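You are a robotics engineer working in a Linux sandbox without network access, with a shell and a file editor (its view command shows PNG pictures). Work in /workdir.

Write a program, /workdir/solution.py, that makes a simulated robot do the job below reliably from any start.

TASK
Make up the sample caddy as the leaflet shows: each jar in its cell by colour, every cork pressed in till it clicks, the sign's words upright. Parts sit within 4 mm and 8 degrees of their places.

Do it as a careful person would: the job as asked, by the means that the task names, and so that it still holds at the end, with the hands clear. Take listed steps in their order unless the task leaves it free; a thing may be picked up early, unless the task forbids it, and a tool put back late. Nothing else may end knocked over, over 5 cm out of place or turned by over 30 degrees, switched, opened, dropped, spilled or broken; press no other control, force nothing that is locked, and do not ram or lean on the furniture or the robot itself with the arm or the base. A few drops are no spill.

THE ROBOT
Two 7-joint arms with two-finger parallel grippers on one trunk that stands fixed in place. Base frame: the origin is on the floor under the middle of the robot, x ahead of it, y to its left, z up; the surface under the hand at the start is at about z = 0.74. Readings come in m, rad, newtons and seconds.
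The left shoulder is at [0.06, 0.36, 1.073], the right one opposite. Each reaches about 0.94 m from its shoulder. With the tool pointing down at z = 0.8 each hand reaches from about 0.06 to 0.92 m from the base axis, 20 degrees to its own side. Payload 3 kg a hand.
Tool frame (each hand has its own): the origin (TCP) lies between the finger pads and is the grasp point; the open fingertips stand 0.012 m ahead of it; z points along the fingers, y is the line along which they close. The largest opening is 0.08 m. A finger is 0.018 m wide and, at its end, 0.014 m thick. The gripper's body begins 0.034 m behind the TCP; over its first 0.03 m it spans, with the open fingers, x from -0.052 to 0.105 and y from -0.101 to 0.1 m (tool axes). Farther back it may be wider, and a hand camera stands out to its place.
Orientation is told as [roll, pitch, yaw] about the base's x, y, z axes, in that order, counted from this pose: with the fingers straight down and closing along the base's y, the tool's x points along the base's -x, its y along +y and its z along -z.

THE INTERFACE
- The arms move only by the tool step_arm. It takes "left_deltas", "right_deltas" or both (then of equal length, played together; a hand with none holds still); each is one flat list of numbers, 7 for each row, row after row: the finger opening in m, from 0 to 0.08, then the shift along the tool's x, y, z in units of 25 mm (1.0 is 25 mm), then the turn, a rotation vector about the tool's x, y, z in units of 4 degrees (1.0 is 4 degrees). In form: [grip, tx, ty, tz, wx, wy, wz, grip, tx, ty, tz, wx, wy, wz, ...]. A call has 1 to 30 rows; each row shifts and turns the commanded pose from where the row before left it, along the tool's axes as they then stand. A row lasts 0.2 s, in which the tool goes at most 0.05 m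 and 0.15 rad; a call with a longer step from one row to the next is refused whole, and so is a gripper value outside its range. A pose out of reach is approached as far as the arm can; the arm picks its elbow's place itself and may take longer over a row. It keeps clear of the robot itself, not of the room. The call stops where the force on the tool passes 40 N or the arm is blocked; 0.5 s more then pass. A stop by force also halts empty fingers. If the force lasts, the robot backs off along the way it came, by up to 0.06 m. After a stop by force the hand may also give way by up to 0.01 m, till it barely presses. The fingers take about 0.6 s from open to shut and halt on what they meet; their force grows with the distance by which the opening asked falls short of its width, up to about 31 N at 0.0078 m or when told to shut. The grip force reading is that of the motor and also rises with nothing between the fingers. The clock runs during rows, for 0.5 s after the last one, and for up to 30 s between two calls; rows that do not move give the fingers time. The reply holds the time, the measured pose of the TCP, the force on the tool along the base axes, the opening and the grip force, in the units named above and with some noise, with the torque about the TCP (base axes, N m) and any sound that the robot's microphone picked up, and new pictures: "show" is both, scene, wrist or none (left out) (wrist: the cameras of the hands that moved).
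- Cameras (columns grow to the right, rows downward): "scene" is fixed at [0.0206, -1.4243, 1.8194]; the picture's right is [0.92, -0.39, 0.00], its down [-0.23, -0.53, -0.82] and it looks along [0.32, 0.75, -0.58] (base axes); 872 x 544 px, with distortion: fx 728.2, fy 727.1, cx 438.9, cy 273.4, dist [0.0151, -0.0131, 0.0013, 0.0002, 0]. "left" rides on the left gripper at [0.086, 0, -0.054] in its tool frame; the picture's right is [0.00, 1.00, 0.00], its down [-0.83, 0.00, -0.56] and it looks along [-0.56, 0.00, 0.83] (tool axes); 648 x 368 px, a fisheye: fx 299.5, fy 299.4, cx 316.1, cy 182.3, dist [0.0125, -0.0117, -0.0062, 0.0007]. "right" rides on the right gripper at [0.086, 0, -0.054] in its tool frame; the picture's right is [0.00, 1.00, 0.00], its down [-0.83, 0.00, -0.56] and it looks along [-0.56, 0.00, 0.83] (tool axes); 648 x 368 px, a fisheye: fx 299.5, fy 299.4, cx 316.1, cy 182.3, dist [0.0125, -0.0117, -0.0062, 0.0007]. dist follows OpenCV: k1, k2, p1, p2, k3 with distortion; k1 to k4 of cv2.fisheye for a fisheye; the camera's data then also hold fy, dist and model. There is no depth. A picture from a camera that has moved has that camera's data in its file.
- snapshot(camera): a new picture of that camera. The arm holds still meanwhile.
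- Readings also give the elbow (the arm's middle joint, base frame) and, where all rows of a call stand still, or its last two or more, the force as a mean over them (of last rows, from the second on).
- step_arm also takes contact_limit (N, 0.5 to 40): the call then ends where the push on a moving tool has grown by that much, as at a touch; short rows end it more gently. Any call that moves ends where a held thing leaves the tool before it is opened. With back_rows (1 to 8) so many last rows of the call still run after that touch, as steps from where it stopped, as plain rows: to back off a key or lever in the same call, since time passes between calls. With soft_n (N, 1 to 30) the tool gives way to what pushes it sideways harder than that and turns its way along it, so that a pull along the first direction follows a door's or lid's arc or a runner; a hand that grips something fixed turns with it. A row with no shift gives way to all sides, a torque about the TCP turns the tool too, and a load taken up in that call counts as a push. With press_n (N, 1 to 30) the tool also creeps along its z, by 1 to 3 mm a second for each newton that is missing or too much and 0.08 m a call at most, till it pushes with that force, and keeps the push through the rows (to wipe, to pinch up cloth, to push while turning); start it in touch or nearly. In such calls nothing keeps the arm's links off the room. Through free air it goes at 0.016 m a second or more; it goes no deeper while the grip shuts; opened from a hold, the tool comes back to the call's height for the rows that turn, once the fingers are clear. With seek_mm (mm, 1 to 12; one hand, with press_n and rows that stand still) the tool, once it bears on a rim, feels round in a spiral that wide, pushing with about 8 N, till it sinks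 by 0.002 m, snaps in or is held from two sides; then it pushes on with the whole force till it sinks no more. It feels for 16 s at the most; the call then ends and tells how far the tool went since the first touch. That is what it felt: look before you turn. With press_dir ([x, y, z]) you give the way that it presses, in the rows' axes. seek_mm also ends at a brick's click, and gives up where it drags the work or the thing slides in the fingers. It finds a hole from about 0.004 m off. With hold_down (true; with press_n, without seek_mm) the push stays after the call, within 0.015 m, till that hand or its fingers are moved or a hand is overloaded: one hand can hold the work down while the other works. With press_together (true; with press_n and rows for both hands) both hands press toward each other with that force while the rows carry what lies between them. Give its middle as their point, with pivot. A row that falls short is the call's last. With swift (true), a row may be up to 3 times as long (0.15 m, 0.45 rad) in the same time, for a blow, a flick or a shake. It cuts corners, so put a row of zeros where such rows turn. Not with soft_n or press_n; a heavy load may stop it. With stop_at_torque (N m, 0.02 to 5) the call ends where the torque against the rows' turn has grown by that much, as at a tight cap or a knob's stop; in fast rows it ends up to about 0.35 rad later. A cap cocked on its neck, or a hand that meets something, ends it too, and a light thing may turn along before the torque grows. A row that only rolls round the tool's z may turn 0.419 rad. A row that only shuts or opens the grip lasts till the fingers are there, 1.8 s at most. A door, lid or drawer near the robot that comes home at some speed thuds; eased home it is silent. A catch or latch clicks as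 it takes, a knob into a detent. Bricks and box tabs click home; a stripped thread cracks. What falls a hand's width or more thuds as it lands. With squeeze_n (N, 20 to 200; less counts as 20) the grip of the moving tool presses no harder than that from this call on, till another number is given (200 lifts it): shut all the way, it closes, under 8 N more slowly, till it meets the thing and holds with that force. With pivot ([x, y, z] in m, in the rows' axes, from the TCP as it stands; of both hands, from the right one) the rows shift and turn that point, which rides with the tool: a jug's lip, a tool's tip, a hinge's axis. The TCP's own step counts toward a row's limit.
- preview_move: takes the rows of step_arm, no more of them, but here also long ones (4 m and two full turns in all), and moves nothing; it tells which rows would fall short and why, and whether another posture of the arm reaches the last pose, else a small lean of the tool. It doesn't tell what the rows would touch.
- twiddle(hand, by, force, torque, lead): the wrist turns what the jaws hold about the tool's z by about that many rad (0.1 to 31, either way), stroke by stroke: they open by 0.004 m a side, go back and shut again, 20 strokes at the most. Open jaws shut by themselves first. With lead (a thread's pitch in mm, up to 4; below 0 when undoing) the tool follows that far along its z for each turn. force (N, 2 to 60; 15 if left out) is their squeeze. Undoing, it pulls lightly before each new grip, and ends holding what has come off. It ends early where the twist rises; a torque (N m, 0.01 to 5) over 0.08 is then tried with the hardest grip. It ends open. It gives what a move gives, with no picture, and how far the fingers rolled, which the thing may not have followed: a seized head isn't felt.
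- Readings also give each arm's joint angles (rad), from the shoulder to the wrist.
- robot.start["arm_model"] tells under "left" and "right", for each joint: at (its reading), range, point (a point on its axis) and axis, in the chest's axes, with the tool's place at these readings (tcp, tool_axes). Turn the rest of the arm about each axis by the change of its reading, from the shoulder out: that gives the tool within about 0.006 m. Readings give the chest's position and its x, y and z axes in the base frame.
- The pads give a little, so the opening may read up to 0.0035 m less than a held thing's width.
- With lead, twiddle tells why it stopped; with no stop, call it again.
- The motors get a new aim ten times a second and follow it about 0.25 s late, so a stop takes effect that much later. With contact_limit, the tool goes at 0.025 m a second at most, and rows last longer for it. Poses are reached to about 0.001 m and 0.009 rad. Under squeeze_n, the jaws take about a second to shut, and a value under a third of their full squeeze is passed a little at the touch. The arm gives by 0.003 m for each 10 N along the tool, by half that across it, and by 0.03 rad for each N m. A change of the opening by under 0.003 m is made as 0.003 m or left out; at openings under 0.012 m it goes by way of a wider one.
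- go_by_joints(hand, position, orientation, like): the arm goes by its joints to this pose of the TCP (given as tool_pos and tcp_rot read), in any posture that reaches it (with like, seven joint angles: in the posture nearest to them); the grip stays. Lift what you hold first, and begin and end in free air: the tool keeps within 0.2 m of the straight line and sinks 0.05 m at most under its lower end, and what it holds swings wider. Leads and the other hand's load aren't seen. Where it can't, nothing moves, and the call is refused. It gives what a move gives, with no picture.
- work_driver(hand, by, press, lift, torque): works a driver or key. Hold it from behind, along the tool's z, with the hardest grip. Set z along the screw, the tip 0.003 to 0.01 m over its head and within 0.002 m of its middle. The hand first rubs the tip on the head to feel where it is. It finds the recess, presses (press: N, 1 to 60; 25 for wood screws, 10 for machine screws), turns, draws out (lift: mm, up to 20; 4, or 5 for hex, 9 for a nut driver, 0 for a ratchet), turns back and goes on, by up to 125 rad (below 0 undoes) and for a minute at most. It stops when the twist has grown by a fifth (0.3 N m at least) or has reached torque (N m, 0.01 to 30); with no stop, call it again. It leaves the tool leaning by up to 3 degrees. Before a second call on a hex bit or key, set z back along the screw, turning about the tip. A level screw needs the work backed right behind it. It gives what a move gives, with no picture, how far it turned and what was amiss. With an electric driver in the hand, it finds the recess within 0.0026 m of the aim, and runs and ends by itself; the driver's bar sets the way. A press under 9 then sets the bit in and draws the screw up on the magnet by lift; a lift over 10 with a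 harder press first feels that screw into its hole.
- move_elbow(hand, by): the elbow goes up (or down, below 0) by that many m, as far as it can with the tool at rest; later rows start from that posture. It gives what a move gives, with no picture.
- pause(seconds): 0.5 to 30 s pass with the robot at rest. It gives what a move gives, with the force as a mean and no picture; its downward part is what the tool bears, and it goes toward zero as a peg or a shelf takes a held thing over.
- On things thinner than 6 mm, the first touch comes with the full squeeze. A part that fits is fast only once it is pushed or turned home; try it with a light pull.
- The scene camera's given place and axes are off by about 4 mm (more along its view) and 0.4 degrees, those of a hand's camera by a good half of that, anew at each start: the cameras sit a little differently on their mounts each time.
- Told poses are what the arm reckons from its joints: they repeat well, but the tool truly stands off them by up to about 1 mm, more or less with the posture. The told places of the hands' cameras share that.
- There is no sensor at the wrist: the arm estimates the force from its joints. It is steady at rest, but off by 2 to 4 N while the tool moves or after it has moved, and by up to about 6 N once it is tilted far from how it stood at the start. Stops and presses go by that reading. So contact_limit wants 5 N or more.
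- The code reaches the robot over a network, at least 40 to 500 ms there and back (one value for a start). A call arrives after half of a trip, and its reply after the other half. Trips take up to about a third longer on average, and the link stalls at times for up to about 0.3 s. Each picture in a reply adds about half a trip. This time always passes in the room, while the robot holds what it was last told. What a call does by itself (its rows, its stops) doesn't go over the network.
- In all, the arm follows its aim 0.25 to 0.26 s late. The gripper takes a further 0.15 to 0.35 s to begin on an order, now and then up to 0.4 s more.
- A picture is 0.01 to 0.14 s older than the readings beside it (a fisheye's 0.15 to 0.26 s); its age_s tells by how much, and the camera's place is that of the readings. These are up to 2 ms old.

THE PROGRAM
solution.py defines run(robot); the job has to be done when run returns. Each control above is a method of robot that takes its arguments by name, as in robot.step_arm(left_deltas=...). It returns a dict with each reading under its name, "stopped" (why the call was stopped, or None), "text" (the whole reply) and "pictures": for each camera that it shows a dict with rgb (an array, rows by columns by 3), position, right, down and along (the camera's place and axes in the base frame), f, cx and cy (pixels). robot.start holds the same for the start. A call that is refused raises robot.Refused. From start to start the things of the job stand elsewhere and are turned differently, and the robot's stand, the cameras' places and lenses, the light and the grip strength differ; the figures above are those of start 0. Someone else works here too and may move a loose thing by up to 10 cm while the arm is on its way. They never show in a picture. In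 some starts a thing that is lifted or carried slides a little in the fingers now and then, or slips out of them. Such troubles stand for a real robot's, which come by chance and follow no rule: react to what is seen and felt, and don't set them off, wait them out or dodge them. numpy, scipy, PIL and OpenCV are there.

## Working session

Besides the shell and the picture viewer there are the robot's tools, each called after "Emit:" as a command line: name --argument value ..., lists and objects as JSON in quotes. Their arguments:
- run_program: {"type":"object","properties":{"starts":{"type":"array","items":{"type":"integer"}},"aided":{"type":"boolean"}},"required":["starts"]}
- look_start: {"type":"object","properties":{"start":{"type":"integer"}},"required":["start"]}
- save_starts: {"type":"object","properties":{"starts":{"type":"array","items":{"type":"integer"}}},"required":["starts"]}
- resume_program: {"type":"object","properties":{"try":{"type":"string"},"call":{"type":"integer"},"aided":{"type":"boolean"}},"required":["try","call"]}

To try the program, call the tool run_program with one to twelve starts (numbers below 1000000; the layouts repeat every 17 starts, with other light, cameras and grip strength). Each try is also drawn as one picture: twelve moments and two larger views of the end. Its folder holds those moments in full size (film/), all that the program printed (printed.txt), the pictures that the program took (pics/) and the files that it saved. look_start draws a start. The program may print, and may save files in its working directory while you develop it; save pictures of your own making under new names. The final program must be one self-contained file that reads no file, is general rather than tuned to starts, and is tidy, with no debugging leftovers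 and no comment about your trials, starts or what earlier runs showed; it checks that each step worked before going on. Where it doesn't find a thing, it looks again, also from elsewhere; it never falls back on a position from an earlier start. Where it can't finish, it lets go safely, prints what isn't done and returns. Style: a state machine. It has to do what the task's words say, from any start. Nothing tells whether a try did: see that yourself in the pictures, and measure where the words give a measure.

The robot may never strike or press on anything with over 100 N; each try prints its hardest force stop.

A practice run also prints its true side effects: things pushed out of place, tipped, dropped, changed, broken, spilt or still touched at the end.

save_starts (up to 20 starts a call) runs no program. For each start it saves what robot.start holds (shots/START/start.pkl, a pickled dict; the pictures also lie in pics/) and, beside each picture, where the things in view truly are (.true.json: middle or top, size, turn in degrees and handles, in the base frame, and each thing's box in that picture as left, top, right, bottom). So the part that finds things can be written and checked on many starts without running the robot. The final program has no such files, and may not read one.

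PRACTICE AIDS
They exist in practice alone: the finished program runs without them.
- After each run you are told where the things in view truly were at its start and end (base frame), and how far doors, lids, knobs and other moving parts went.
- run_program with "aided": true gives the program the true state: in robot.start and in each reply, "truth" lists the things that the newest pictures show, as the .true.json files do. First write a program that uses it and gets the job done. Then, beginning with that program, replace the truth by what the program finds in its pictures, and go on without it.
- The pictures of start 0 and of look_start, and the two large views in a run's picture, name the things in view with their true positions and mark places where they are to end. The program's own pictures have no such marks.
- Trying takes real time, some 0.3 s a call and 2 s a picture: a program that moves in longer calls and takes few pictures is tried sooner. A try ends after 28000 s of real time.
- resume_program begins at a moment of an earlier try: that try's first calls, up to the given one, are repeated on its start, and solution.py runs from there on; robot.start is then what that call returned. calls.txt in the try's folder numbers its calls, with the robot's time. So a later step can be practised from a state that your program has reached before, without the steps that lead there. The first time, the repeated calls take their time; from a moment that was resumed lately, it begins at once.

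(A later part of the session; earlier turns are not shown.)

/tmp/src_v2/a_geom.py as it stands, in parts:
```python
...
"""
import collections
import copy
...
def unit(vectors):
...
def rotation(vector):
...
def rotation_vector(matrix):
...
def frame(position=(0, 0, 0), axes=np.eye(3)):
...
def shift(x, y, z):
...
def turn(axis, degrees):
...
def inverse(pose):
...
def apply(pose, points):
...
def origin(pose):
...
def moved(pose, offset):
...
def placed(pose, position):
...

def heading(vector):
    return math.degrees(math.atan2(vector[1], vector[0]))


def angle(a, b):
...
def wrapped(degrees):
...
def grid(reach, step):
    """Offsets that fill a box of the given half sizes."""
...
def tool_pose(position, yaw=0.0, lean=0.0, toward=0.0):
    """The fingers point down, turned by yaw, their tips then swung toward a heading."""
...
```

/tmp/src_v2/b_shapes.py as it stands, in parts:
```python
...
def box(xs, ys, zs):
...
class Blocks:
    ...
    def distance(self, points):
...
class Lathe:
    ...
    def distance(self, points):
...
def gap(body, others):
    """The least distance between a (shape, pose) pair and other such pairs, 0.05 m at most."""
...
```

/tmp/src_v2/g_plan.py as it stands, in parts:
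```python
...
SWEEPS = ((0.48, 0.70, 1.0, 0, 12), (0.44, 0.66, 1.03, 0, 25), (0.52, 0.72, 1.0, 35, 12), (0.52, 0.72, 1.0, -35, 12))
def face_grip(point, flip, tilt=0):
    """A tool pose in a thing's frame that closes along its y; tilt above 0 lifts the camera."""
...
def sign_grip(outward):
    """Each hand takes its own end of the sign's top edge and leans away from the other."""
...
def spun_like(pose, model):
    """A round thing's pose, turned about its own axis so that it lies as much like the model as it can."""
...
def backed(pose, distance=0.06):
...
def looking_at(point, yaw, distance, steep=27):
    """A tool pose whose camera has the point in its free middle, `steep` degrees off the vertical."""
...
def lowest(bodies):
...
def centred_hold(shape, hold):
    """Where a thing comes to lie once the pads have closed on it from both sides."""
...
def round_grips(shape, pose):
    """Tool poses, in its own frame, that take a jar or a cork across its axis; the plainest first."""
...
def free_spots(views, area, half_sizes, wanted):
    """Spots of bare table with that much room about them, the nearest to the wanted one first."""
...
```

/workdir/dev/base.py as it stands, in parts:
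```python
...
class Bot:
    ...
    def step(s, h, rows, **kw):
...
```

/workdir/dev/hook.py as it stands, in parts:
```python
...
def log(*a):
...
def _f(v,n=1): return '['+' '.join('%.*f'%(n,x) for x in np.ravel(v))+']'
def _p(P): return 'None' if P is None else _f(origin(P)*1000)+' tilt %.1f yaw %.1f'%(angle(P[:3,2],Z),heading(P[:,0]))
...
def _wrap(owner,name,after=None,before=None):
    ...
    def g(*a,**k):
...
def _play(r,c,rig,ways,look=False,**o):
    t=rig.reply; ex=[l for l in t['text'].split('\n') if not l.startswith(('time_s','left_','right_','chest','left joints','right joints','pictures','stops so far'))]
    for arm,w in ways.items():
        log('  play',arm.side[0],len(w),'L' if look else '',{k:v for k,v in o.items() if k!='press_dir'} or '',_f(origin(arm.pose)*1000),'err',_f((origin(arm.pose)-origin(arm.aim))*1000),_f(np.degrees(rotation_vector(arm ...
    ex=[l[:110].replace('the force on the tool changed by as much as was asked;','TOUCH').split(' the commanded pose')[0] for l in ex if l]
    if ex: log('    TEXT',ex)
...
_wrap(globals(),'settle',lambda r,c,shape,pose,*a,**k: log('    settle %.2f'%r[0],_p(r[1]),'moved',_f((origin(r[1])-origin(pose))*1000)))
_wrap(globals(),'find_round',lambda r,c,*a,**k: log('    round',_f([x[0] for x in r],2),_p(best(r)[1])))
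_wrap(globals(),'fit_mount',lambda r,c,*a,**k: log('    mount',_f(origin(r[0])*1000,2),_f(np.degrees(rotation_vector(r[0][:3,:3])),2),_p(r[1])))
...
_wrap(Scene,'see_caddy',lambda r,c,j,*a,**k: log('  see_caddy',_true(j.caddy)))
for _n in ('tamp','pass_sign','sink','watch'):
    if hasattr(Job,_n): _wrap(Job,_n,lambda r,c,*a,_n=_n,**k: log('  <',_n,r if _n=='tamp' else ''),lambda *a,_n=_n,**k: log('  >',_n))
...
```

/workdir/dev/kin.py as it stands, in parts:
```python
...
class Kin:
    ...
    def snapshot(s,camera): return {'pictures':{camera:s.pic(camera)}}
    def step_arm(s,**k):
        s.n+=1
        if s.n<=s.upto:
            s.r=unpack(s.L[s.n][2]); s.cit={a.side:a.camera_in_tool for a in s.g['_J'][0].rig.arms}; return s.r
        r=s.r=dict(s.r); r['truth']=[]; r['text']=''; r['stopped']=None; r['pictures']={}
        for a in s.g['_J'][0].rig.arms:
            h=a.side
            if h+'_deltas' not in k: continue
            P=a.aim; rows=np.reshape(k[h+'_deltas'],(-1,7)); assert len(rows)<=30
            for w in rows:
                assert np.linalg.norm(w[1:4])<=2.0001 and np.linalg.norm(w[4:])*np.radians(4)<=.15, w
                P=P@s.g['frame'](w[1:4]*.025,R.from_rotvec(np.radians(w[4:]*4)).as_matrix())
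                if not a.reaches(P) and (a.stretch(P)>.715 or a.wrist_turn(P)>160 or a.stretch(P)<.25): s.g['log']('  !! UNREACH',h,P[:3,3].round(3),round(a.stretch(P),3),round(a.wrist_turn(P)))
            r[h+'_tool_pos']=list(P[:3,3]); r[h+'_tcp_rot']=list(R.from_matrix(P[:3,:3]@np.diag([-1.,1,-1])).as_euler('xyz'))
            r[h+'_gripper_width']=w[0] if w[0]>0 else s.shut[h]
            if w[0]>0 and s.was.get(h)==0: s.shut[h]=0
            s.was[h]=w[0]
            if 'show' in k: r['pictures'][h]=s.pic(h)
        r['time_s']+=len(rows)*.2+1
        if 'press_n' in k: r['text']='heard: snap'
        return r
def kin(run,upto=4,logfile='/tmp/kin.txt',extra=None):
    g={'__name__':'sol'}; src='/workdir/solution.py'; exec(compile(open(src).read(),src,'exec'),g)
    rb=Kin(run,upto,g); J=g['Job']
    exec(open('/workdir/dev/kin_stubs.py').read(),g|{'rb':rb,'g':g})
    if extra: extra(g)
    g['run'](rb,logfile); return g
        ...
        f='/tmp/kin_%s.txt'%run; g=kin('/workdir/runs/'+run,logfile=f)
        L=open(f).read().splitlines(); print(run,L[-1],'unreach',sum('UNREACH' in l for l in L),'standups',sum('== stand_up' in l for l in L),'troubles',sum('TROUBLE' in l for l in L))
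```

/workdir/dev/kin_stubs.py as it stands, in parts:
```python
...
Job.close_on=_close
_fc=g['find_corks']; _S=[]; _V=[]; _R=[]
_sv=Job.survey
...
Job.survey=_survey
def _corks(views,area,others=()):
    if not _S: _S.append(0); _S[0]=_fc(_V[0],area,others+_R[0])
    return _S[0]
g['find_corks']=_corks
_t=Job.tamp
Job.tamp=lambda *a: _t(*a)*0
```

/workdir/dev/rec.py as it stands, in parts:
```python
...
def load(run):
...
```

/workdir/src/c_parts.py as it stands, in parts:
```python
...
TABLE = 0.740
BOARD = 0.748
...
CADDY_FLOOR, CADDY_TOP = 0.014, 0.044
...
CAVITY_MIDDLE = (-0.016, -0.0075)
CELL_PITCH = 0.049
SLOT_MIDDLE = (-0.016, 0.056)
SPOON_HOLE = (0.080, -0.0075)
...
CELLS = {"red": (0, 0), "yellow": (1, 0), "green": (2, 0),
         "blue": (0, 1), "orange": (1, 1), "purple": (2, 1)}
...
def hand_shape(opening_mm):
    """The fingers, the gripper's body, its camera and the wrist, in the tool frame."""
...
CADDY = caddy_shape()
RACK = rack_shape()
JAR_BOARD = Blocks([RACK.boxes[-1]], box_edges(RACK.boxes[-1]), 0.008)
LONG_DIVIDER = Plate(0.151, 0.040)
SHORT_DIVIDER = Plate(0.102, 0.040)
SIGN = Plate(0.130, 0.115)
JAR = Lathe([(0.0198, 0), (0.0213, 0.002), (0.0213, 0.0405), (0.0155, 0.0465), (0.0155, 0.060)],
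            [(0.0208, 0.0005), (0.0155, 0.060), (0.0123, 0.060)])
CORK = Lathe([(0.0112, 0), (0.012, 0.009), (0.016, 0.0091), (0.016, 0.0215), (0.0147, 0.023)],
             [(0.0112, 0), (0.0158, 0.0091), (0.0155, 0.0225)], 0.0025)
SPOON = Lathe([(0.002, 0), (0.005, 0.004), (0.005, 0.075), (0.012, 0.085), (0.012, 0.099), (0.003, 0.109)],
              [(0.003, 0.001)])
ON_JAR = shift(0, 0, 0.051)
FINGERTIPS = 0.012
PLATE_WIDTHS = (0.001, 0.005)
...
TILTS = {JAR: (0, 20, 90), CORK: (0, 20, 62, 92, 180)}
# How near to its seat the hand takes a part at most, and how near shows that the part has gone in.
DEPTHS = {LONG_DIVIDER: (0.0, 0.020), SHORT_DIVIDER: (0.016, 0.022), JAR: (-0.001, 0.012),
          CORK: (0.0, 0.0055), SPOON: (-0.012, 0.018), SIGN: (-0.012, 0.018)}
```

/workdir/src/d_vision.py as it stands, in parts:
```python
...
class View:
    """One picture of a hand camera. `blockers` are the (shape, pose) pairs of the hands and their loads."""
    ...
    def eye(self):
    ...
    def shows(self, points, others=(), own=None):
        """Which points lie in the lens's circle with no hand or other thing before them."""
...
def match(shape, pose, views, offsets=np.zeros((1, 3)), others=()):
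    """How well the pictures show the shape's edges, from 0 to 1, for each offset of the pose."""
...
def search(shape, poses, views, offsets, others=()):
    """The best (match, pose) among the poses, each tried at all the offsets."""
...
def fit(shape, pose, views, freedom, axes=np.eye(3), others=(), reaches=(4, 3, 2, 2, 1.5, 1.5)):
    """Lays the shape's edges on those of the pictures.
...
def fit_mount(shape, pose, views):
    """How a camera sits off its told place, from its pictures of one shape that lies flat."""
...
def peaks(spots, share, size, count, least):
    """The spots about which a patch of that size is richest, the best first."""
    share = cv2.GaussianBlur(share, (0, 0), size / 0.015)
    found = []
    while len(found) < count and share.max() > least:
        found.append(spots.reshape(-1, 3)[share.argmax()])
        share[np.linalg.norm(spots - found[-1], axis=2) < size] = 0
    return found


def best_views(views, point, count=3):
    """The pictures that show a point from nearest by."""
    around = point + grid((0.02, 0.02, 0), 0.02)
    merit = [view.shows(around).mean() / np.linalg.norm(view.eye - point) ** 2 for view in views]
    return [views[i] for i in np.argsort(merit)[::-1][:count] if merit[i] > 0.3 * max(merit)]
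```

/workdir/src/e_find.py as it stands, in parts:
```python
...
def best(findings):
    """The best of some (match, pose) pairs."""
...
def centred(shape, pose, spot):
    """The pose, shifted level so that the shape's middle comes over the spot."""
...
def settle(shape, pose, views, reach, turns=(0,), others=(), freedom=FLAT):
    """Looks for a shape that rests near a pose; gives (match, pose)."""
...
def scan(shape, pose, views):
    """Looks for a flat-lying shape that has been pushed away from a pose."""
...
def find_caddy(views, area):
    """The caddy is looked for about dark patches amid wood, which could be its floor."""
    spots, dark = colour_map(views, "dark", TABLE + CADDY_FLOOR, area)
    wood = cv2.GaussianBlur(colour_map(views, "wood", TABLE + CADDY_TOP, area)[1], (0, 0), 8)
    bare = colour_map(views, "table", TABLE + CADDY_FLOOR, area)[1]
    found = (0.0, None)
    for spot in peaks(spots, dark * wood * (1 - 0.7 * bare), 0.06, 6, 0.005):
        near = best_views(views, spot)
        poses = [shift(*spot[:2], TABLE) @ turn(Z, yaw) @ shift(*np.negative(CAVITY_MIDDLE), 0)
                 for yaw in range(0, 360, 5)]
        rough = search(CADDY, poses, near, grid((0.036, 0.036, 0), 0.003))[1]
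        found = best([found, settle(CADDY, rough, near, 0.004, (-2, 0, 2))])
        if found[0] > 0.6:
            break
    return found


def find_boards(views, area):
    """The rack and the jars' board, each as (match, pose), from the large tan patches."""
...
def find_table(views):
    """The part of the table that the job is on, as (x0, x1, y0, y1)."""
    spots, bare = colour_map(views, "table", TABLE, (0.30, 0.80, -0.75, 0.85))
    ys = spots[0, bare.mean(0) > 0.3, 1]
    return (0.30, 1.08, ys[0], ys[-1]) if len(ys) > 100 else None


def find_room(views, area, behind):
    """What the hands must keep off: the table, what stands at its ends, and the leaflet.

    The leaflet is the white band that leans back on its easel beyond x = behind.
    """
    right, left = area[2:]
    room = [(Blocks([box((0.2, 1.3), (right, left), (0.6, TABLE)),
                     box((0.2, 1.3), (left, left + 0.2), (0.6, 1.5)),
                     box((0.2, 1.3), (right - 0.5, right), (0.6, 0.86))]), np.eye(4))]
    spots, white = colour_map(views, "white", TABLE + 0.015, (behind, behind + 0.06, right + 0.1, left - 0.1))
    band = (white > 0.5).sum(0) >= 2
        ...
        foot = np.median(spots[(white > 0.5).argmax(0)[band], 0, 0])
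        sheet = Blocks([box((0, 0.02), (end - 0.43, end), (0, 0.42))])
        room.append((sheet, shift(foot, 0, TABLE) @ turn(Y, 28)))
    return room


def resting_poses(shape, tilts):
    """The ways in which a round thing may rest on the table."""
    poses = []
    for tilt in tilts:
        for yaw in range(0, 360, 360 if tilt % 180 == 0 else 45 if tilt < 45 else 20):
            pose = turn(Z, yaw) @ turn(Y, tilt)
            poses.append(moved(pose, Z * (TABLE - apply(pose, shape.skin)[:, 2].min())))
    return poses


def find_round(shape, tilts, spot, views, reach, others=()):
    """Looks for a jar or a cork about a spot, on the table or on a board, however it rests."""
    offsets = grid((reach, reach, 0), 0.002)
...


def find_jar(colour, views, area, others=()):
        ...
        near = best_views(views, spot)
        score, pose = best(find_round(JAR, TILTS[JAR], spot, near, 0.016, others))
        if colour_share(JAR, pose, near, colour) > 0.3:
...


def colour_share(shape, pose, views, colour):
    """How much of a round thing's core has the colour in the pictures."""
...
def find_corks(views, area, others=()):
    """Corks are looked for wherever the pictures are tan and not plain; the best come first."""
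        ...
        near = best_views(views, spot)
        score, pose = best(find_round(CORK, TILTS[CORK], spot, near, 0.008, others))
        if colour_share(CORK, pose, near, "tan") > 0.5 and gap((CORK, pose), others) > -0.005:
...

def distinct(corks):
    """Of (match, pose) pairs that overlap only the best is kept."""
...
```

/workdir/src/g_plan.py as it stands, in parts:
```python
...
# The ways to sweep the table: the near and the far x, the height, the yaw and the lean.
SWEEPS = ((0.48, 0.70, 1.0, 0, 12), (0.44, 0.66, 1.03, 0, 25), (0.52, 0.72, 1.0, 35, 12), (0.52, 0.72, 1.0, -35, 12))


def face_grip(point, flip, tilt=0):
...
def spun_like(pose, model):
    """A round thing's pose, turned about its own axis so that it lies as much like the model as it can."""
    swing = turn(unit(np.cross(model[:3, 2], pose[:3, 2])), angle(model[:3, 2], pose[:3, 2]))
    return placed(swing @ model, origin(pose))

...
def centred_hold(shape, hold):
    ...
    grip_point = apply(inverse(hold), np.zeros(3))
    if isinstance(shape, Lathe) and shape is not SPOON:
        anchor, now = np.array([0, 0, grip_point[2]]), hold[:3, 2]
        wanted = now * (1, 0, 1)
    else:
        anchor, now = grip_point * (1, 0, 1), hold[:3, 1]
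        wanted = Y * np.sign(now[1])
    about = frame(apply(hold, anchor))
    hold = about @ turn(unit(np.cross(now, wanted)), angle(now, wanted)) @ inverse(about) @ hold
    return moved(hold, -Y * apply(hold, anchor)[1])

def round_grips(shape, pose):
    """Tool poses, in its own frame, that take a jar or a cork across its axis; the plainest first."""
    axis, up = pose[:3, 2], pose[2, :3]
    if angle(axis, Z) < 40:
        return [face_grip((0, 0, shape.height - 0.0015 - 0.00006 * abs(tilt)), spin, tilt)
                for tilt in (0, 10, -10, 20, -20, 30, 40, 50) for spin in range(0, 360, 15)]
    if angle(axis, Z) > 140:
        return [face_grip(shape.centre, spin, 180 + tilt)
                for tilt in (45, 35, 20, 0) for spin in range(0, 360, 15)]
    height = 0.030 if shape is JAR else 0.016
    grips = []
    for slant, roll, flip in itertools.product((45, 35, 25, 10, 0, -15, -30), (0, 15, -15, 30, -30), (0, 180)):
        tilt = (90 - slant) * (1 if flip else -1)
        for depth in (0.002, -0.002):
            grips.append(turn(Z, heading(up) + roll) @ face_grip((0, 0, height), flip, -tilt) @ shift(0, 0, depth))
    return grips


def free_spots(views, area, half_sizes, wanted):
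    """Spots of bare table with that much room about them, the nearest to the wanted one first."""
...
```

```bash
cd /workdir; cat > src/f_arm.py <<'E'
# ------------------------------------------------------------------ the robot

class Trouble(Exception):
    """A step did not work out."""


class Thing:
    """Something on the table; `sure` is false while it has to be looked for."""

    def __init__(self, name, shape, pose=None):
        self.name, self.shape, self.pose = name, shape, pose
        self.sure = pose is not None

    @property
    def body(self):
        return self.shape, self.pose

    @property
    def centre(self):
        return apply(self.pose, self.shape.centre)

    def seen_at(self, pose):
        self.pose, self.sure = pose, True

    def missed(self, why):
        self.sure = False
        return Trouble(f"the {self.name} {why}")


class Chain:
    """An arm's joints, as the robot describes them. The third joint's angle is called the swivel."""

    # Balls that cover the forearm: how far each lies from the elbow toward the wrist, and their radii.
    SHARES, RADII = np.array([0, 0.5, 1]), np.array([0.13, 0.105, 0.09])

    def __init__(self, model, chest):
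        self.points, self.axes = apply(chest, model["point"]), unit(model["axis"]) @ chest[:3, :3].T
        self.rest, (self.low, self.high) = np.array(model["at"]), np.transpose(model["range"])
        self.tool = chest @ frame(model["tcp"], np.transpose(model["tool_axes"]))

    def forward(self, joints):
        """The tool's pose, and a point and a direction for each joint's axis."""
        pose, points, axes = np.eye(4), [], []
        for point, axis, change in zip(self.points, self.axes, joints - self.rest):
            points.append(apply(pose, point))
            axes.append(pose[:3, :3] @ axis)
            swing = rotation(axis * change)
            pose = pose @ frame(point - swing @ point, swing)
        return pose @ self.tool, np.array(points), np.array(axes)

    def solve(self, target, joints, swivel=None, rounds=8):
        """The joints that reach a pose by the least change, with a given swivel if any."""
        for _ in range(rounds):
            pose, points, axes = self.forward(joints)
            miss = np.r_[origin(target) - origin(pose), rotation_vector(target[:3, :3] @ pose[:3, :3].T)]
            slopes = np.hstack([np.cross(axes, origin(pose) - points), axes]).T
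            if swivel is not None:
                slopes, miss = np.vstack([slopes, np.eye(7)[2]]), np.r_[miss, swivel - joints[2]]
            if abs(miss).max() < 0.001:
                break
            change = slopes.T @ np.linalg.solve(slopes @ slopes.T + 1e-4 * np.eye(len(miss)), miss)
            joints = joints + change / max(1, abs(change).max() / 0.4)
        return joints

    def track(self, way, joints, swivel=None):
        return [joints := self.solve(pose, joints, swivel, 3) for pose in way]

    def strain(self, way, postures, obstacles):
        """Zero while the arm gets to each pose with its forearm free and its joints at ease; 1 is too much."""
        poses, points, _ = map(np.array, zip(*map(self.forward, postures)))
        postures = np.array(postures)
        balls = (points[:, 3:4] + self.SHARES[:, None] * (points[:, 4:5] - points[:, 3:4])).reshape(-1, 3)
        overlap = max((self.RADII - shape.distance(apply(inverse(pose), balls)).reshape(-1, 3)).max()
                      for shape, pose in obstacles)
        spare = np.minimum(postures - self.low, self.high - postures).min()
        miss = np.linalg.norm(poses[:, :3, 3] - np.array(way)[:, :3, 3], axis=1).max()
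        return (max(0, overlap / 0.02) + np.clip(1 - spare / 0.15, 0, 3) / 3 + max(0, miss / 0.015 - 0.2)
                + np.clip(abs(postures[:, 2]).max() - 0.7, 0, 0.5))


class Rig:
    """Both arms, the robot's latest reply, and whether a click has been heard."""

    def __init__(self, robot):
        self.robot, self.reply = robot, robot.start
        self.left, self.right = Arm(self, "left"), Arm(self, "right")
        self.arms = (self.left, self.right)
        self.clicked = False

    def other(self, arm):
        return self.left if arm is self.right else self.right

    def call(self, control, ways, **options):
        """Makes one call that takes arms along their ways, and takes note of what came of it."""
        try:
            self.reply = control(**options)
        except self.robot.Refused as refusal:
            raise Trouble(str(refusal)) from refusal
        self.clicked |= any(sound in self.reply["text"].partition("heard:")[2] for sound in ("snap", "click"))
        for arm, way in ways.items():
            arm.follow(way, pressing="press_n" in options)
        for arm in self.arms:
            arm.check_load()

    def play(self, ways, look=False, **options):
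        """Takes arms through their lists of poses, a row for each; gives the new views, if any."""
        count = max(map(len, ways.values())) + look
        ways = {arm: way + way[-1:] * (count - len(way)) for arm, way in ways.items()}
        for first in range(0, count, 30):
            parts = {arm: way[first:first + 30] for arm, way in ways.items()}
            rows = {f"{arm.side}_deltas": arm.rows(part) for arm, part in parts.items()}
            if look and first + 30 >= count:
                options["show"] = "wrist"
            self.call(self.robot.step_arm, parts, **rows, **options)
            if self.reply["stopped"]:
                break
        return [self.view(arm) for arm in ways if "show" in options]

    def view(self, arm):
        loads = [each.load.body for each in self.arms if each.load]
        return View(self.reply["pictures"][arm.side], arm.mount, [each.hand for each in self.arms] + loads)

    def travel(self, routes, look=False, step=0.04):
        """Moves arms through free air, each by way of its own list of poses."""
        views = self.play({arm: arm.way([arm.aim] + route, step) for arm, route in routes.items()}, look)
        if self.reply["stopped"]:
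            raise Trouble(self.reply["stopped"])
        for arm, route in routes.items():
            if np.linalg.norm(origin(arm.pose) - origin(route[-1])) > 0.025:
                raise Trouble(f"the {arm.side} hand fell short of its aim")
        return views


class Arm:
    """One arm: its readings, the pose it was last told (`aim`), and what it holds.

    `hold` is the load's pose in the tool frame.
    """

    def __init__(self, rig, side):
        self.rig, self.side = rig, side
        self.outward = 1 if side == "left" else -1
        chest = frame(rig.reply["chest position"], np.transpose(rig.reply["chest axes"]))
        self.chain = Chain(rig.reply["arm_model"][side], chest)
        self.shoulder = self.chain.points[0]
        self.aim, self.opening = self.pose, 0.08
        self.mount = np.eye(4)
        self.load, self.hold, self.held_width = None, None, None
        self.first_view = View(rig.reply["pictures"][side], self.mount, [])
        self.camera_in_tool = inverse(self.pose) @ self.first_view.told

    @property
    def pose(self):
        axes = Rotation.from_euler("xyz", self.rig.reply[f"{self.side}_tcp_rot"]).as_matrix()
        return frame(self.rig.reply[f"{self.side}_tool_pos"], axes) @ turn(Y, 180)

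    @property
    def joints(self):
        return np.array(self.rig.reply[f"{self.side}_joint angles"])

    @property
    def width(self):
        return self.rig.reply[f"{self.side}_gripper_width"]

    @property
    def hand(self):
        return hand_shape(round(1000 * self.width)), self.pose

    def bodies(self, pose, opening=None):
        """The hand and its load as they would be with the tool at a pose."""
        hand = hand_shape(round(1000 * (self.width if opening is None else opening))), pose
        return [hand] + ([(self.load.shape, pose @ self.hold)] if self.load else [])

    def imagined_view(self, pose, blockers):
        view = copy.copy(self.first_view)
        view.camera, view.blockers = pose @ self.camera_in_tool, self.bodies(pose) + blockers
        return view

    # ---- reach

    def attitude(self, pose):
        """The tool's swing from straight down and its yaw (rad), the yaw as the wrist can turn to it."""
        swing = unit(np.cross(-Z, pose[:3, 2])) * math.radians(angle(-Z, pose[:3, 2]))
        yaw = heading(-rotation(swing).T @ pose[:3, 0])
        middle = self.middle_yaw(pose)
        return np.r_[swing[:2], math.radians(middle + wrapped(yaw - middle))]

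    def middle_yaw(self, pose):
        return heading(origin(pose) - 0.2 * pose[:3, 2] - self.shoulder) - 45 * self.outward

    def stretch(self, pose):
        """How far the wrist is from the shoulder; the straight arm spans 0.72 m."""
        along = pose[:3, 2]
        flange = origin(pose) - 0.207 * along - self.shoulder
        return np.linalg.norm(flange - 0.088 * unit(flange - along * (flange @ along)))

    def wrist_turn(self, pose):
        return abs(math.degrees(self.attitude(pose)[2]) - self.middle_yaw(pose))

    def reaches(self, *poses):
        """A quick test of reach; `fits` is the thorough one."""
        return all(0.26 < self.stretch(pose) < 0.708 and self.wrist_turn(pose) < 148 for pose in poses)

    def fits(self, pose, obstacles):
        way = self.way([self.chain.tool, pose], 0.1, 0.3)
        postures = (self.chain.track(way + [pose], self.chain.rest, swivel)[-1:] for swivel in (0, 0.6, -0.6))
        return any(self.chain.strain([pose], posture, obstacles) < 0.05 for posture in postures)

    def strain(self, route, obstacles, swivel=None):
        """The strain along a route, if the arm takes the given swivel at its first pose."""
        way = self.way(route)
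        joints = self.chain.solve(route[0], self.chain.solve(route[0], self.joints), swivel)
        return self.chain.strain(way, self.chain.track(way, joints), obstacles)

    def effort(self, pose):
        return np.linalg.norm(self.attitude(pose) - self.attitude(self.aim))

    # ---- moves

    def way(self, route, step=0.04, swing=0.125):
        """A pose for each row, straight from the first pose of the route through the others."""
        poses = []
        for start, end in zip(route, route[1:]):
            before, after = (np.r_[origin(pose), self.attitude(pose)] for pose in (start, end))
            change = after - before
            count = math.ceil(max(np.linalg.norm(change[:3]) / step, np.linalg.norm(change[3:]) / swing, 0.1))
            for x, y, z, swing_x, swing_y, yaw in np.linspace(before, after, count + 1)[1:]:
                poses.append(frame((x, y, z), rotation((swing_x, swing_y, 0)) @ rotation(Z * yaw)) @ turn(Y, 180))
        return poses

    def rows(self, way):
        steps = [inverse(before) @ after for before, after in zip([self.aim] + way, way)]
        return [float(value) for step in steps for value in
                (self.opening, *origin(step) / 0.025, *np.degrees(rotation_vector(step[:3, :3])) / 4)]

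    def follow(self, way, pressing):
        """Brings the aim up to date after a call. A press shifts it unseen, which shows in the next free move."""
        reply, pose = self.rig.reply, self.pose
        if "commanded pose is now the measured" in reply["text"]:
            self.aim = pose
        elif reply["stopped"]:
            spots = [placed(end, origin(start) + share * (origin(end) - origin(start)))
                     for start, end in zip([self.aim] + way, way) for share in np.linspace(0, 1, 21)]
            self.aim = min(spots, key=lambda spot: np.linalg.norm(origin(spot) - origin(pose))
                           + 0.1 * np.linalg.norm(spot[:3, :3] - pose[:3, :3]))
        else:
            self.aim = way[-1]
        if not pressing and np.linalg.norm(reply[f"{self.side}_ft_force"]) < 6:
            if np.linalg.norm(origin(pose) - origin(self.aim)) > 0.0018:
                self.aim = placed(self.aim, origin(pose))
            if np.linalg.norm(rotation_vector(pose[:3, :3].T @ self.aim[:3, :3])) > 0.012:
                self.aim = placed(pose, origin(self.aim))

    def go(self, *route, look=False, step=0.04):
        return self.rig.travel({self: list(route)}, look, step)

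    def creep(self, target, limit=9, step=0.01):
        """Goes slowly to a pose and tells whether it got there without a touch."""
        self.rig.play({self: self.way([self.aim, target], step)}, contact_limit=limit)
        return not self.rig.reply["stopped"]

    def steer(self, target):
        """Moves by the measured miss, which is finer than aiming at the target itself."""
        swing = target[:3, :3] @ self.pose[:3, :3].T
        if np.linalg.norm(rotation_vector(swing)) < 0.004:
            swing = np.eye(3)
        self.go(frame(origin(self.aim) + origin(target) - origin(self.pose), swing @ self.aim[:3, :3]))

    def press(self, force, rows=2, **options):
        """Presses straight down."""
        down = [float(value) for value in self.aim[:3, :3].T @ -Z]
        self.rig.play({self: [self.aim] * rows}, press_n=force, press_dir=down, **options)

    def swivel_to(self, swivel):
        """Swings the elbow round, in steps so small that the tool stays where it is."""
        aim, start = self.aim, self.joints[2]
        orientation = Rotation.from_matrix((aim @ turn(Y, 180))[:3, :3]).as_euler("xyz")
        for value in np.linspace(start, swivel, math.ceil(abs(swivel - start) / 0.45) + 1)[1:]:
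            like = self.chain.solve(aim, self.joints, value)
            self.rig.call(self.rig.robot.go_by_joints, {self: [aim]}, hand=self.side, position=origin(aim).tolist(),
                          orientation=orientation.tolist(), like=like.tolist())

    # ---- the fingers

    def jaws(self, opening):
        self.opening = opening
        self.rig.play({self: [self.aim]})

    def take(self, thing, hold):
        self.load, self.hold, self.held_width = thing, hold, self.width
        thing.seen_at(self.pose @ hold)

    def check_load(self):
        if self.load:
            self.load.pose = self.pose @ self.hold
            if self.width < 0.4 * self.held_width:
                lost, self.load = self.load, None
                raise lost.missed("has slipped out of the fingers")

    def release(self, opening):
        self.load = None
        self.jaws(opening)


E
grep -n "== check" -A8 runs/011_start{16,4}/log.txt | grep -E "check|settle" | cut -c1-150 | sed 's/runs.011_start//' | head -50; grep -h "tamp" runs/011_*/log.txt | grep '<' | awk '{printf "%.1f ", $NF*1000}'
```

```text
16/log.txt:114:[ 63 151.8 c9] == check long divider
16/log.txt-116-[ 64 154.2 c10]     settle 0.84 [457.5 91.1 740.0] tilt 0.0 yaw -90.2 moved [0.5 0.0 0.0]
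16/log.txt-118-[ 64 154.2 c10]     settle 0.79 [450.4 106.4 754.0] tilt 0.0 yaw -90.3 moved [0.3 -0.7 0.0]
16/log.txt-121-[ 65 157.3 c10]     settle 0.74 [837.9 -167.9 748.0] tilt 0.0 yaw -88.9 moved [-1.2 0.7 0.0]
16/log.txt:150:[ 82 183.8 c10] == check first short divider
16/log.txt-152-[ 83 185.9 c10]     settle 0.85 [457.5 91.1 740.0] tilt 0.0 yaw -90.3 moved [0.3 -0.7 0.0]
16/log.txt-154-[ 83 185.9 c10]     settle 0.79 [451.2 131.7 754.0] tilt 0.0 yaw 179.7 moved [1.0 0.0 0.0]
16/log.txt-157-[ 84 189.3 c10]     settle 0.71 [838.2 -168.1 748.0] tilt 0.0 yaw -89.1 moved [0.4 0.5 0.0]
16/log.txt:186:[101 215.3 c11] == check second short divider
16/log.txt-188-[102 217.5 c11]     settle 0.83 [457.6 91.2 740.0] tilt 0.0 yaw -90.3 moved [0.1 0.8 0.0]
16/log.txt-190-[102 217.5 c11]     settle 0.77 [451.0 82.7 754.0] tilt 0.0 yaw 179.7 moved [0.9 -0.0 0.0]
16/log.txt:226:[123 255.5 c12] == check red jar
16/log.txt-228-[124 256.7 c12]     settle 0.88 [456.0 88.8 740.0] tilt 0.0 yaw -90.1 moved [-0.1 -0.2 0.0]
16/log.txt-230-[124 256.7 c12]     settle 0.72 [472.9 54.9 754.0] tilt 0.0 yaw -90.1 moved [-0.1 -0.9 0.0]
16/log.txt-234-[125 260.9 c12]     settle 0.62 [856.1 502.0 740.0] tilt 0.0 yaw 0.0 moved [4.9 -3.1 0.0]
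16/log.txt:255:[135 277.4 c13] == check yellow jar
16/log.txt-257-[136 278.6 c13]     settle 0.89 [456.4 89.0 740.0] tilt 0.0 yaw -90.1 moved [0.0 0.7 0.0]
16/log.txt-259-[136 278.6 c13]     settle 0.75 [473.2 103.8 754.0] tilt 0.0 yaw -90.1 moved [-0.2 -1.2 0.0]
16/log.txt-263-[137 281.6 c13]     settle 0.71 [681.1 357.0 748.0] tilt 0.0 yaw 0.0 moved [0.2 -0.3 0.0]
16/log.txt:283:[147 296.6 c13] == check green jar
16/log.txt-285-[148 297.8 c13]     settle 0.84 [456.4 88.9 740.0] tilt 0.0 yaw -90.1 moved [-0.0 -0.1 0.0]
16/log.txt-287-[148 297.8 c13]     settle 0.70 [473.9 154.9 754.0] tilt 0.0 yaw -90.1 moved [0.4 1.0 0.0]
16/log.txt-291-[149 301.1 c14]     settle 0.73 [851.1 356.1 748.0] tilt 0.0 yaw 0.0 moved [0.9 -0.8 0.0]
16/log.txt:311:[159 318.1 c14] == check blue jar
16/log.txt-313-[160 319.2 c14]     settle 0.76 [456.1 88.6 740.0] tilt 0.0 yaw -90.1 moved [0.4 -0.7 0.0]
16/log.txt-315-[160 319.2 c14]     settle 0.74 [424.0 54.7 754.0] tilt 0.0 yaw -90.1 moved [-0.0 -1.0 0.0]
16/log.txt-319-[161 322.0 c14]     settle 0.73 [674.6 245.5 748.0] tilt 0.0 yaw 0.0 moved [0.5 -0.5 0.0]
16/log.txt:339:[171 337.1 c15] == check orange jar
16/log.txt-341-[172 338.3 c15]     settle 0.81 [456.1 89.2 740.0] tilt 0.0 yaw -90.1 moved [-0.2 -0.1 0.0]
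16/log.txt-343-[172 338.3 c15]     settle 0.75 [424.4 104.8 754.0] tilt 0.0 yaw -90.1 moved [0.3 -0.5 0.0]
16/log.txt-347-[173 341.6 c15]     settle 0.68 [838.2 233.4 748.0] tilt 0.0 yaw 0.0 moved [0.5 -0.5 0.0]
16/log.txt:367:[183 357.5 c15] == check purple jar
16/log.txt-369-[184 358.7 c16]     settle 0.78 [456.3 88.9 740.0] tilt 0.0 yaw -90.2 moved [-0.2 0.4 0.0]
16/log.txt-371-[184 358.7 c16]     settle 0.75 [425.3 153.3 754.0] tilt 0.0 yaw -90.2 moved [0.8 -0.7 0.0]
16/log.txt:441:[214 423.1 c29] == check cork of the red jar
16/log.txt-443-[215 424.3 c29]     settle 0.80 [457.7 91.0 740.0] tilt 0.0 yaw -90.3 moved [0.3 0.1 0.0]
16/log.txt-445-[215 424.3 c29]     settle 0.71 [474.2 57.0 805.0] tilt 0.0 yaw -90.3 moved [-0.2 -0.0 0.0]
16/log.txt:478:[231 450.7 c30] == check cork of the yellow jar
16/log.txt-480-[232 451.8 c30]     settle 0.83 [457.6 90.9 740.0] tilt 0.0 yaw -90.3 moved [0.3 -0.3 0.0]
16/log.txt-482-[232 451.8 c30]     settle 0.66 [473.9 107.6 805.0] tilt 0.0 yaw -90.3 moved [-0.6 1.9 0.0]
16/log.txt:561:[268 527.0 c35] == check cork of the green jar
16/log.txt-563-[269 528.1 c35]     settle 0.71 [457.8 91.4 740.0] tilt 0.0 yaw -90.1 moved [0.6 1.1 0.0]
16/log.txt-565-[269 528.1 c35]     settle 0.77 [474.7 156.3 805.0] tilt 0.0 yaw -90.1 moved [-0.7 -1.0 0.0]
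16/log.txt:598:[285 552.1 c36] == check cork of the blue jar
16/log.txt-600-[286 553.3 c36]     settle 0.70 [457.3 91.0 740.0] tilt 0.0 yaw -90.3 moved [-0.3 0.2 0.0]
16/log.txt-602-[286 553.3 c36]     settle 0.71 [424.0 57.0 805.0] tilt 0.0 yaw -90.3 moved [-1.1 -0.1 0.0]
16/log.txt:635:[302 577.7 c37] == check cork of the orange jar
16/log.txt-637-[303 578.9 c37]     settle 0.71 [457.4 91.2 740.0] tilt 0.0 yaw -90.2 moved [0.0 0.4 0.0]
16/log.txt-639-[303 578.9 c37]     settle 0.73 [425.6 106.7 805.0] tilt 0.0 yaw -90.2 moved [-0.1 -0.1 0.0]
4/log.txt:111:[ 63 151.9 c10] == check long divider
-0.2 -0.2 0.1 -0.1 -0.2 -0.2 -1.1 -1.4 -1.3 -1.2 -1.2 0.2 0.4 0.4 -0.5 -0.6 -0.5 -0.6 -0.6 15.8 15.8 16.1 15.7 16.2 15.9 16.0 15.9 15.8 -0.7 -0.5 -0.8 -0.1 0.1 -0.1 -0.9 -1.1 -1.0 -1.0 -1.1 
```

```bash
cd /workdir; python3 - <<'E'
def sub(f,a,b,n=1):
    s=open(f).read(); assert s.count(a)>=1,(f,a); open(f,'w').write(s.replace(a,b) if n==0 else s.replace(a,b,n))
sub('src/a_geom.py','''def heading(vector):''','''def levelled(pose, height):
    """The pose set flat at a height."""
    return shift(*origin(pose)[:2], height) @ turn(Z, heading(pose[:3, 0]))


def swing_between(a, b):
    """The least turn that takes one direction to another."""
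    return turn(unit(np.cross(a, b)), angle(a, b))


def heading(vector):''')
sub('src/c_parts.py','''DEPTHS = {LONG_DIVIDER: (0.0, 0.020), SHORT_DIVIDER: (0.016, 0.022)''','''DEPTHS = {LONG_DIVIDER: (0.0, 0.004), SHORT_DIVIDER: (0.016, 0.019)''')
sub('src/e_find.py','(0.30, 1.08, ys[0], ys[-1])','(0.30, 0.97, ys[0], ys[-1])')
sub('src/e_find.py','box((0.2, 1.3), (left, left + 0.2), (0.6, 1.5))','box((-0.6, 1.3), (left, left + 0.3), (0, 1.8))')
sub('src/e_find.py','box((0, 0.02), (end - 0.43, end), (0, 0.42))','box((0, 0.25), (end - 0.43, end), (0, 0.42))')
sub('src/e_find.py','''def resting_poses(shape, tilts):
    """The ways in which a round thing may rest on the table."""''','''def resting_poses(shape, tilts, ground=TABLE):
    """The ways in which a round thing may rest."""''')
sub('src/e_find.py','Z * (TABLE - apply(pose, shape.skin)','Z * (ground - apply(pose, shape.skin)')
sub('src/e_find.py','''def find_round(shape, tilts, spot, views, reach, others=()):
    """Looks for a jar or a cork about a spot, on the table or on a board, however it rests."""''','''def find_round(shape, spot, views, reach, others=(), ground=TABLE):
    """Looks for a jar or a cork about a spot, on the ground or a board's thickness above, however it rests."""''')
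sub('src/e_find.py','''    for tilt in tilts:
        poses = [centred(shape, pose, spot) for pose in resting_poses(shape, [tilt])]''','''    for tilt in TILTS[shape]:
        poses = [centred(shape, pose, spot) for pose in resting_poses(shape, [tilt], ground)]''')
sub('src/e_find.py','''pose))
    return found


def find_jar''','''pose))
    return best(found)


def find_jar''')
sub('src/e_find.py','best(find_round(JAR, TILTS[JAR], spot, near, 0.016, others))','find_round(JAR, spot, near, 0.016, others)')
sub('src/e_find.py','best(find_round(CORK, TILTS[CORK], spot, near, 0.008, others))','find_round(CORK, spot, near, 0.008, others)')
sub('src/e_find.py','''        near = best_views(views, spot)
        rough.append(search(CORK, [centred(CORK, pose, spot) for pose in poses], near, offsets, others))''','''        rough.append(search(CORK, [centred(CORK, pose, spot) for pose in poses], best_views(views, spot), offsets, others))''')
sub('src/e_find.py','''        near = best_views(views, spot)
        score, pose = find_round(CORK''','''        near = best_views(views, spot)
        score, pose = find_round(CORK''')
sub('src/d_vision.py','''    return [views[i] for i in np.argsort(merit)[::-1][:count] if merit[i] > 0.3 * max(merit)]''','''    return [views[i] for i in np.argsort(merit)[::-1][:count] if merit[i] >= 0.3 * max(merit)]''')
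sub('src/g_plan.py','''    swing = turn(unit(np.cross(model[:3, 2], pose[:3, 2])), angle(model[:3, 2], pose[:3, 2]))
    return placed(swing @ model, origin(pose))''','''    return placed(swing_between(model[:3, 2], pose[:3, 2]) @ model, origin(pose))''')
sub('src/g_plan.py','''    if isinstance(shape, Lathe) and shape is not SPOON:
        anchor, now = np.array([0, 0, grip_point[2]]), hold[:3, 2]
        wanted = now * (1, 0, 1)
    else:
        anchor, now = grip_point * (1, 0, 1), hold[:3, 1]
        wanted = Y * np.sign(now[1])
    about = frame(apply(hold, anchor))
    hold = about @ turn(unit(np.cross(now, wanted)), angle(now, wanted)) @ inverse(about) @ hold''','''    if shape not in (JAR, CORK):
        anchor, now = grip_point * (1, 0, 1), hold[:3, 1]
        wanted = Y * np.sign(now[1])
    elif abs(hold[1, 2]) > 0.7:
        anchor, now = shape.centre, hold[:3, 2]
        wanted = Y * np.sign(now[1])
    else:
        anchor, now = grip_point * Z, hold[:3, 2]
        wanted = now * (1, 0, 1)
    about = frame(apply(hold, anchor))
    hold = about @ swing_between(now, wanted) @ inverse(about) @ hold''')
s=open('src/g_plan.py').read()
a=s.index('def round_grips'); b=s.index('def free_spots')
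s=s[:a]+'''def round_grips(shape, pose):
    """Tool poses, in its own frame, that take a jar or a cork; the plainest first."""
    lean, top_side = angle(pose[:3, 2], Z), heading(pose[2, :3])
    if lean < 40:
        return [face_grip((0, 0, shape.height - 0.0015 - 0.00006 * abs(tilt)), spin, tilt)
                for tilt in (0, 10, -10, 20, -20, 30, 40, 50) for spin in range(0, 360, 15)]
    if lean > 140:
        return [face_grip(shape.centre, spin, 180 + tilt) for tilt in (45, 35, 20) for spin in range(0, 360, 15)]
    waist, depths = ((0, 0, 0.030), (0.002, -0.002)) if shape is JAR else ((0, 0, 0.016), (0.002, -0.002, -0.005))
    grips = [turn(Z, top_side + roll) @ face_grip(waist, 0, 90 - slant) @ turn(Z, flip) @ shift(0, 0, depth)
             for slant in (45, 35, 25, 10, 0, -15, -30) for roll in (0, 15, -15, 30, -30)
             for flip in (0, 180) for depth in depths]
    if shape is CORK:
        grips += [turn(Z, top_side + roll) @ face_grip(shape.centre, 0, 90) @ turn(Z, flip) @ shift(0, 0, depth)
                  for roll in (0, 15, -15, 30, -30, 45, -45) for flip in (90, -90) for depth in (0, -0.004)]
    return grips


'''+s[b:]
s=s.replace('''SWEEPS = ((0.48, 0.70, 1.0, 0, 12), (0.44, 0.66, 1.03, 0, 25), (0.52, 0.72, 1.0, 35, 12), (0.52, 0.72, 1.0, -35, 12))
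''','''SWEEPS = ((0.48, 0.70, 1.0, 0, 12), (0.44, 0.66, 1.03, 0, 25), (0.52, 0.72, 1.0, 35, 12), (0.52, 0.72, 1.0, -35, 12))
SWIVELS = (0, 0.3, -0.3, 0.6, -0.6)
''')
open('src/g_plan.py','w').write(s)
E
rm src/h_job.py
cat > src/h_scene.py <<'E'
# ------------------------------------------------------------------ what stands where

class Stage(enum.Enum):
    LOOSE = enum.auto()
    PUT_IN = enum.auto()
    PRESSED = enum.auto()
    DONE = enum.auto()


class Part(Thing):
    """A thing that goes into the caddy: its seat there, and how far above it it first meets a rim."""

    def __init__(self, name, shape, seat, entry, colour=None, in_rack=None):
        super().__init__(name, shape)
        self.seat, self.entry, self.colour, self.in_rack = seat, entry, colour, in_rack
        self.stage = Stage.LOOSE
        self.searches = self.insertions = self.presses = 0


def cell(colour):
    column, row = CELLS[colour]
    x, y = CAVITY_MIDDLE
    return shift(x + (1 - column) * CELL_PITCH, y + (0.5 - row) * CELL_PITCH, CADDY_FLOOR)


class Scene:
    """What is known of the table, and the looks that keep it true."""

    def __init__(self):
        self.caddy, self.rack = Thing("caddy", CADDY), Thing("rack", RACK)
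        middle = shift(*CAVITY_MIDDLE, CADDY_FLOOR)
        self.dividers = [Part("long divider", LONG_DIVIDER, middle, 0.030, in_rack=shift(0, -0.045, 0))]
        for name, side, y in (("first", -1, -0.135), ("second", 1, -0.09)):
            seat = middle @ shift(side * CELL_PITCH / 2, 0, 0) @ turn(Z, -90)
            self.dividers.append(Part(f"{name} short divider", SHORT_DIVIDER, seat, 0.030, in_rack=shift(0, y, 0)))
        self.jars = {colour: Part(f"{colour} jar", JAR, cell(colour), 0.040, colour) for colour in CELLS}
        self.corks = [Part(f"cork of the {colour} jar", CORK, cell(colour) @ ON_JAR, 0.009, colour) for colour in CELLS]
        self.spoon = Part("spoon", SPOON, shift(*SPOON_HOLE, CADDY_FLOOR), 0.030, in_rack=shift(0.15, -0.05, 0))
        self.sign = Part("sign", SIGN, shift(*SLOT_MIDDLE, CADDY_FLOOR), 0.030, in_rack=np.eye(4))
        self.parts = [*self.dividers, *self.jars.values(), *self.corks, self.spoon, self.sign]
        self.loose_corks, self.room, self.boards = [], [], []
        self.area, self.overview = None, []
        self.empty_spots = []

    def bodies(self, *leaving_out):
        """All things of known place, as (shape, pose) pairs."""
        things = [self.caddy, self.rack, *self.parts, *self.loose_corks]
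        return [thing.body for thing in things if thing.sure and thing not in leaving_out]

    def near(self, thing, *leaving_out):
        """The bodies that could hide a thing."""
        return [(shape, pose) for shape, pose in self.bodies(thing, *leaving_out)
                if shape.distance(apply(inverse(pose), thing.centre[None]))[0] < thing.shape.radius + 0.06]

    def ground_under(self, spot, margin):
        """The heights at which something may stand at a spot."""
        inside = -min(JAR_BOARD.distance(apply(inverse(pose), [(*spot[:2], TABLE + 0.004)]))[0]
                      for pose in self.boards + [self.rack.pose])
        return [BOARD] if inside > 0.0039 else [TABLE, BOARD] if inside > -margin else [TABLE]

    def set_caddy(self, pose):
        for part in self.parts:
            if part.stage is not Stage.LOOSE:
                part.pose = pose @ inverse(self.caddy.pose) @ part.pose
        self.caddy.seen_at(pose)

    def set_rack(self, pose):
        self.rack.seen_at(pose)
        for part in self.parts:
            if part.in_rack is not None:
                part.seen_at(pose @ part.in_rack)

    def see_caddy(self, views):
        score, pose = settle(CADDY, self.caddy.pose, views, 0.008, (-2, 0, 2), self.near(self.caddy))
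        if score < 0.45:
            raise self.caddy.missed("is not where it was")
        self.set_caddy(pose)

    def see_rack(self, views):
        score, pose = settle(RACK, self.rack.pose, views, 0.012, (-3, 0, 3), self.near(self.rack))
        if score < 0.4:
            raise self.rack.missed("is not where it was")
        self.set_rack(pose)

    def see_jar(self, jar, views):
        score, pose = find_jar(jar.colour, views, self.area)
        if score > 0.5:
            jar.seen_at(pose)

    def see_corks(self, views):
        """Adds the corks that the pictures show to the loose ones; one is doubted where a hand has found none."""
        def doubted(score, pose):
            return score - 0.08 * sum(np.linalg.norm(apply(pose, CORK.centre) - spot) < 0.02 for spot in self.empty_spots)

        found = distinct((doubted(*cork), cork[1]) for cork in find_corks(views, self.area, self.bodies() + self.room[1:]))
        self.loose_corks += [Thing("cork", CORK, pose) for score, pose in found if score > 0.48]

    def see_round(self, thing, views):
        """Measures a loose jar or cork; tells whether it stands plainly upright."""
        shape, others = thing.shape, self.near(thing)
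        ground = lowest([thing.body]) - 0.004
        score, pose = find_round(shape, thing.centre, views, 0.012, others, ground if ground > BOARD else TABLE)
        if score < 0.53 or colour_share(shape, pose, views, thing.colour if shape is JAR else "tan") < 0.3:
            self.empty_spots.append(thing.centre)
            raise thing.missed("is not where it was")
        centre = apply(pose, shape.centre)
        standing = best(settle(shape, shift(*centre[:2], height), views, 0.006, others=others)
                        for height in self.ground_under(centre, 0.008))
        upright = angle(pose[:3, 2], Z) < 12 and standing[0] > score - 0.06
        thing.seen_at(standing[1] if upright else pose)
        return upright

    def see_load(self, arm, views):
        """Measures how the load sits in the fingers, in which it can slide and swing."""
        shape, tool, others = arm.load.shape, arm.pose, self.near(arm.load)

        def refined(poses, reach, freedom):
            pose = search(shape, poses, views, grid(reach, 0.001) @ tool[:3, :3].T, others)[1]
            pose = fit(shape, pose, views, np.array(freedom), tool[:3, :3], others)
            return match(shape, pose, views, others=others)[0], pose

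        score, pose = refined([tool @ arm.hold], (0.003, 0.002, 0), (0.002, 0.001, 0.0007, 0.3, 0.7, 0.3))
        lateral = shift(0, (inverse(tool) @ pose - arm.hold)[1, 3], 0)
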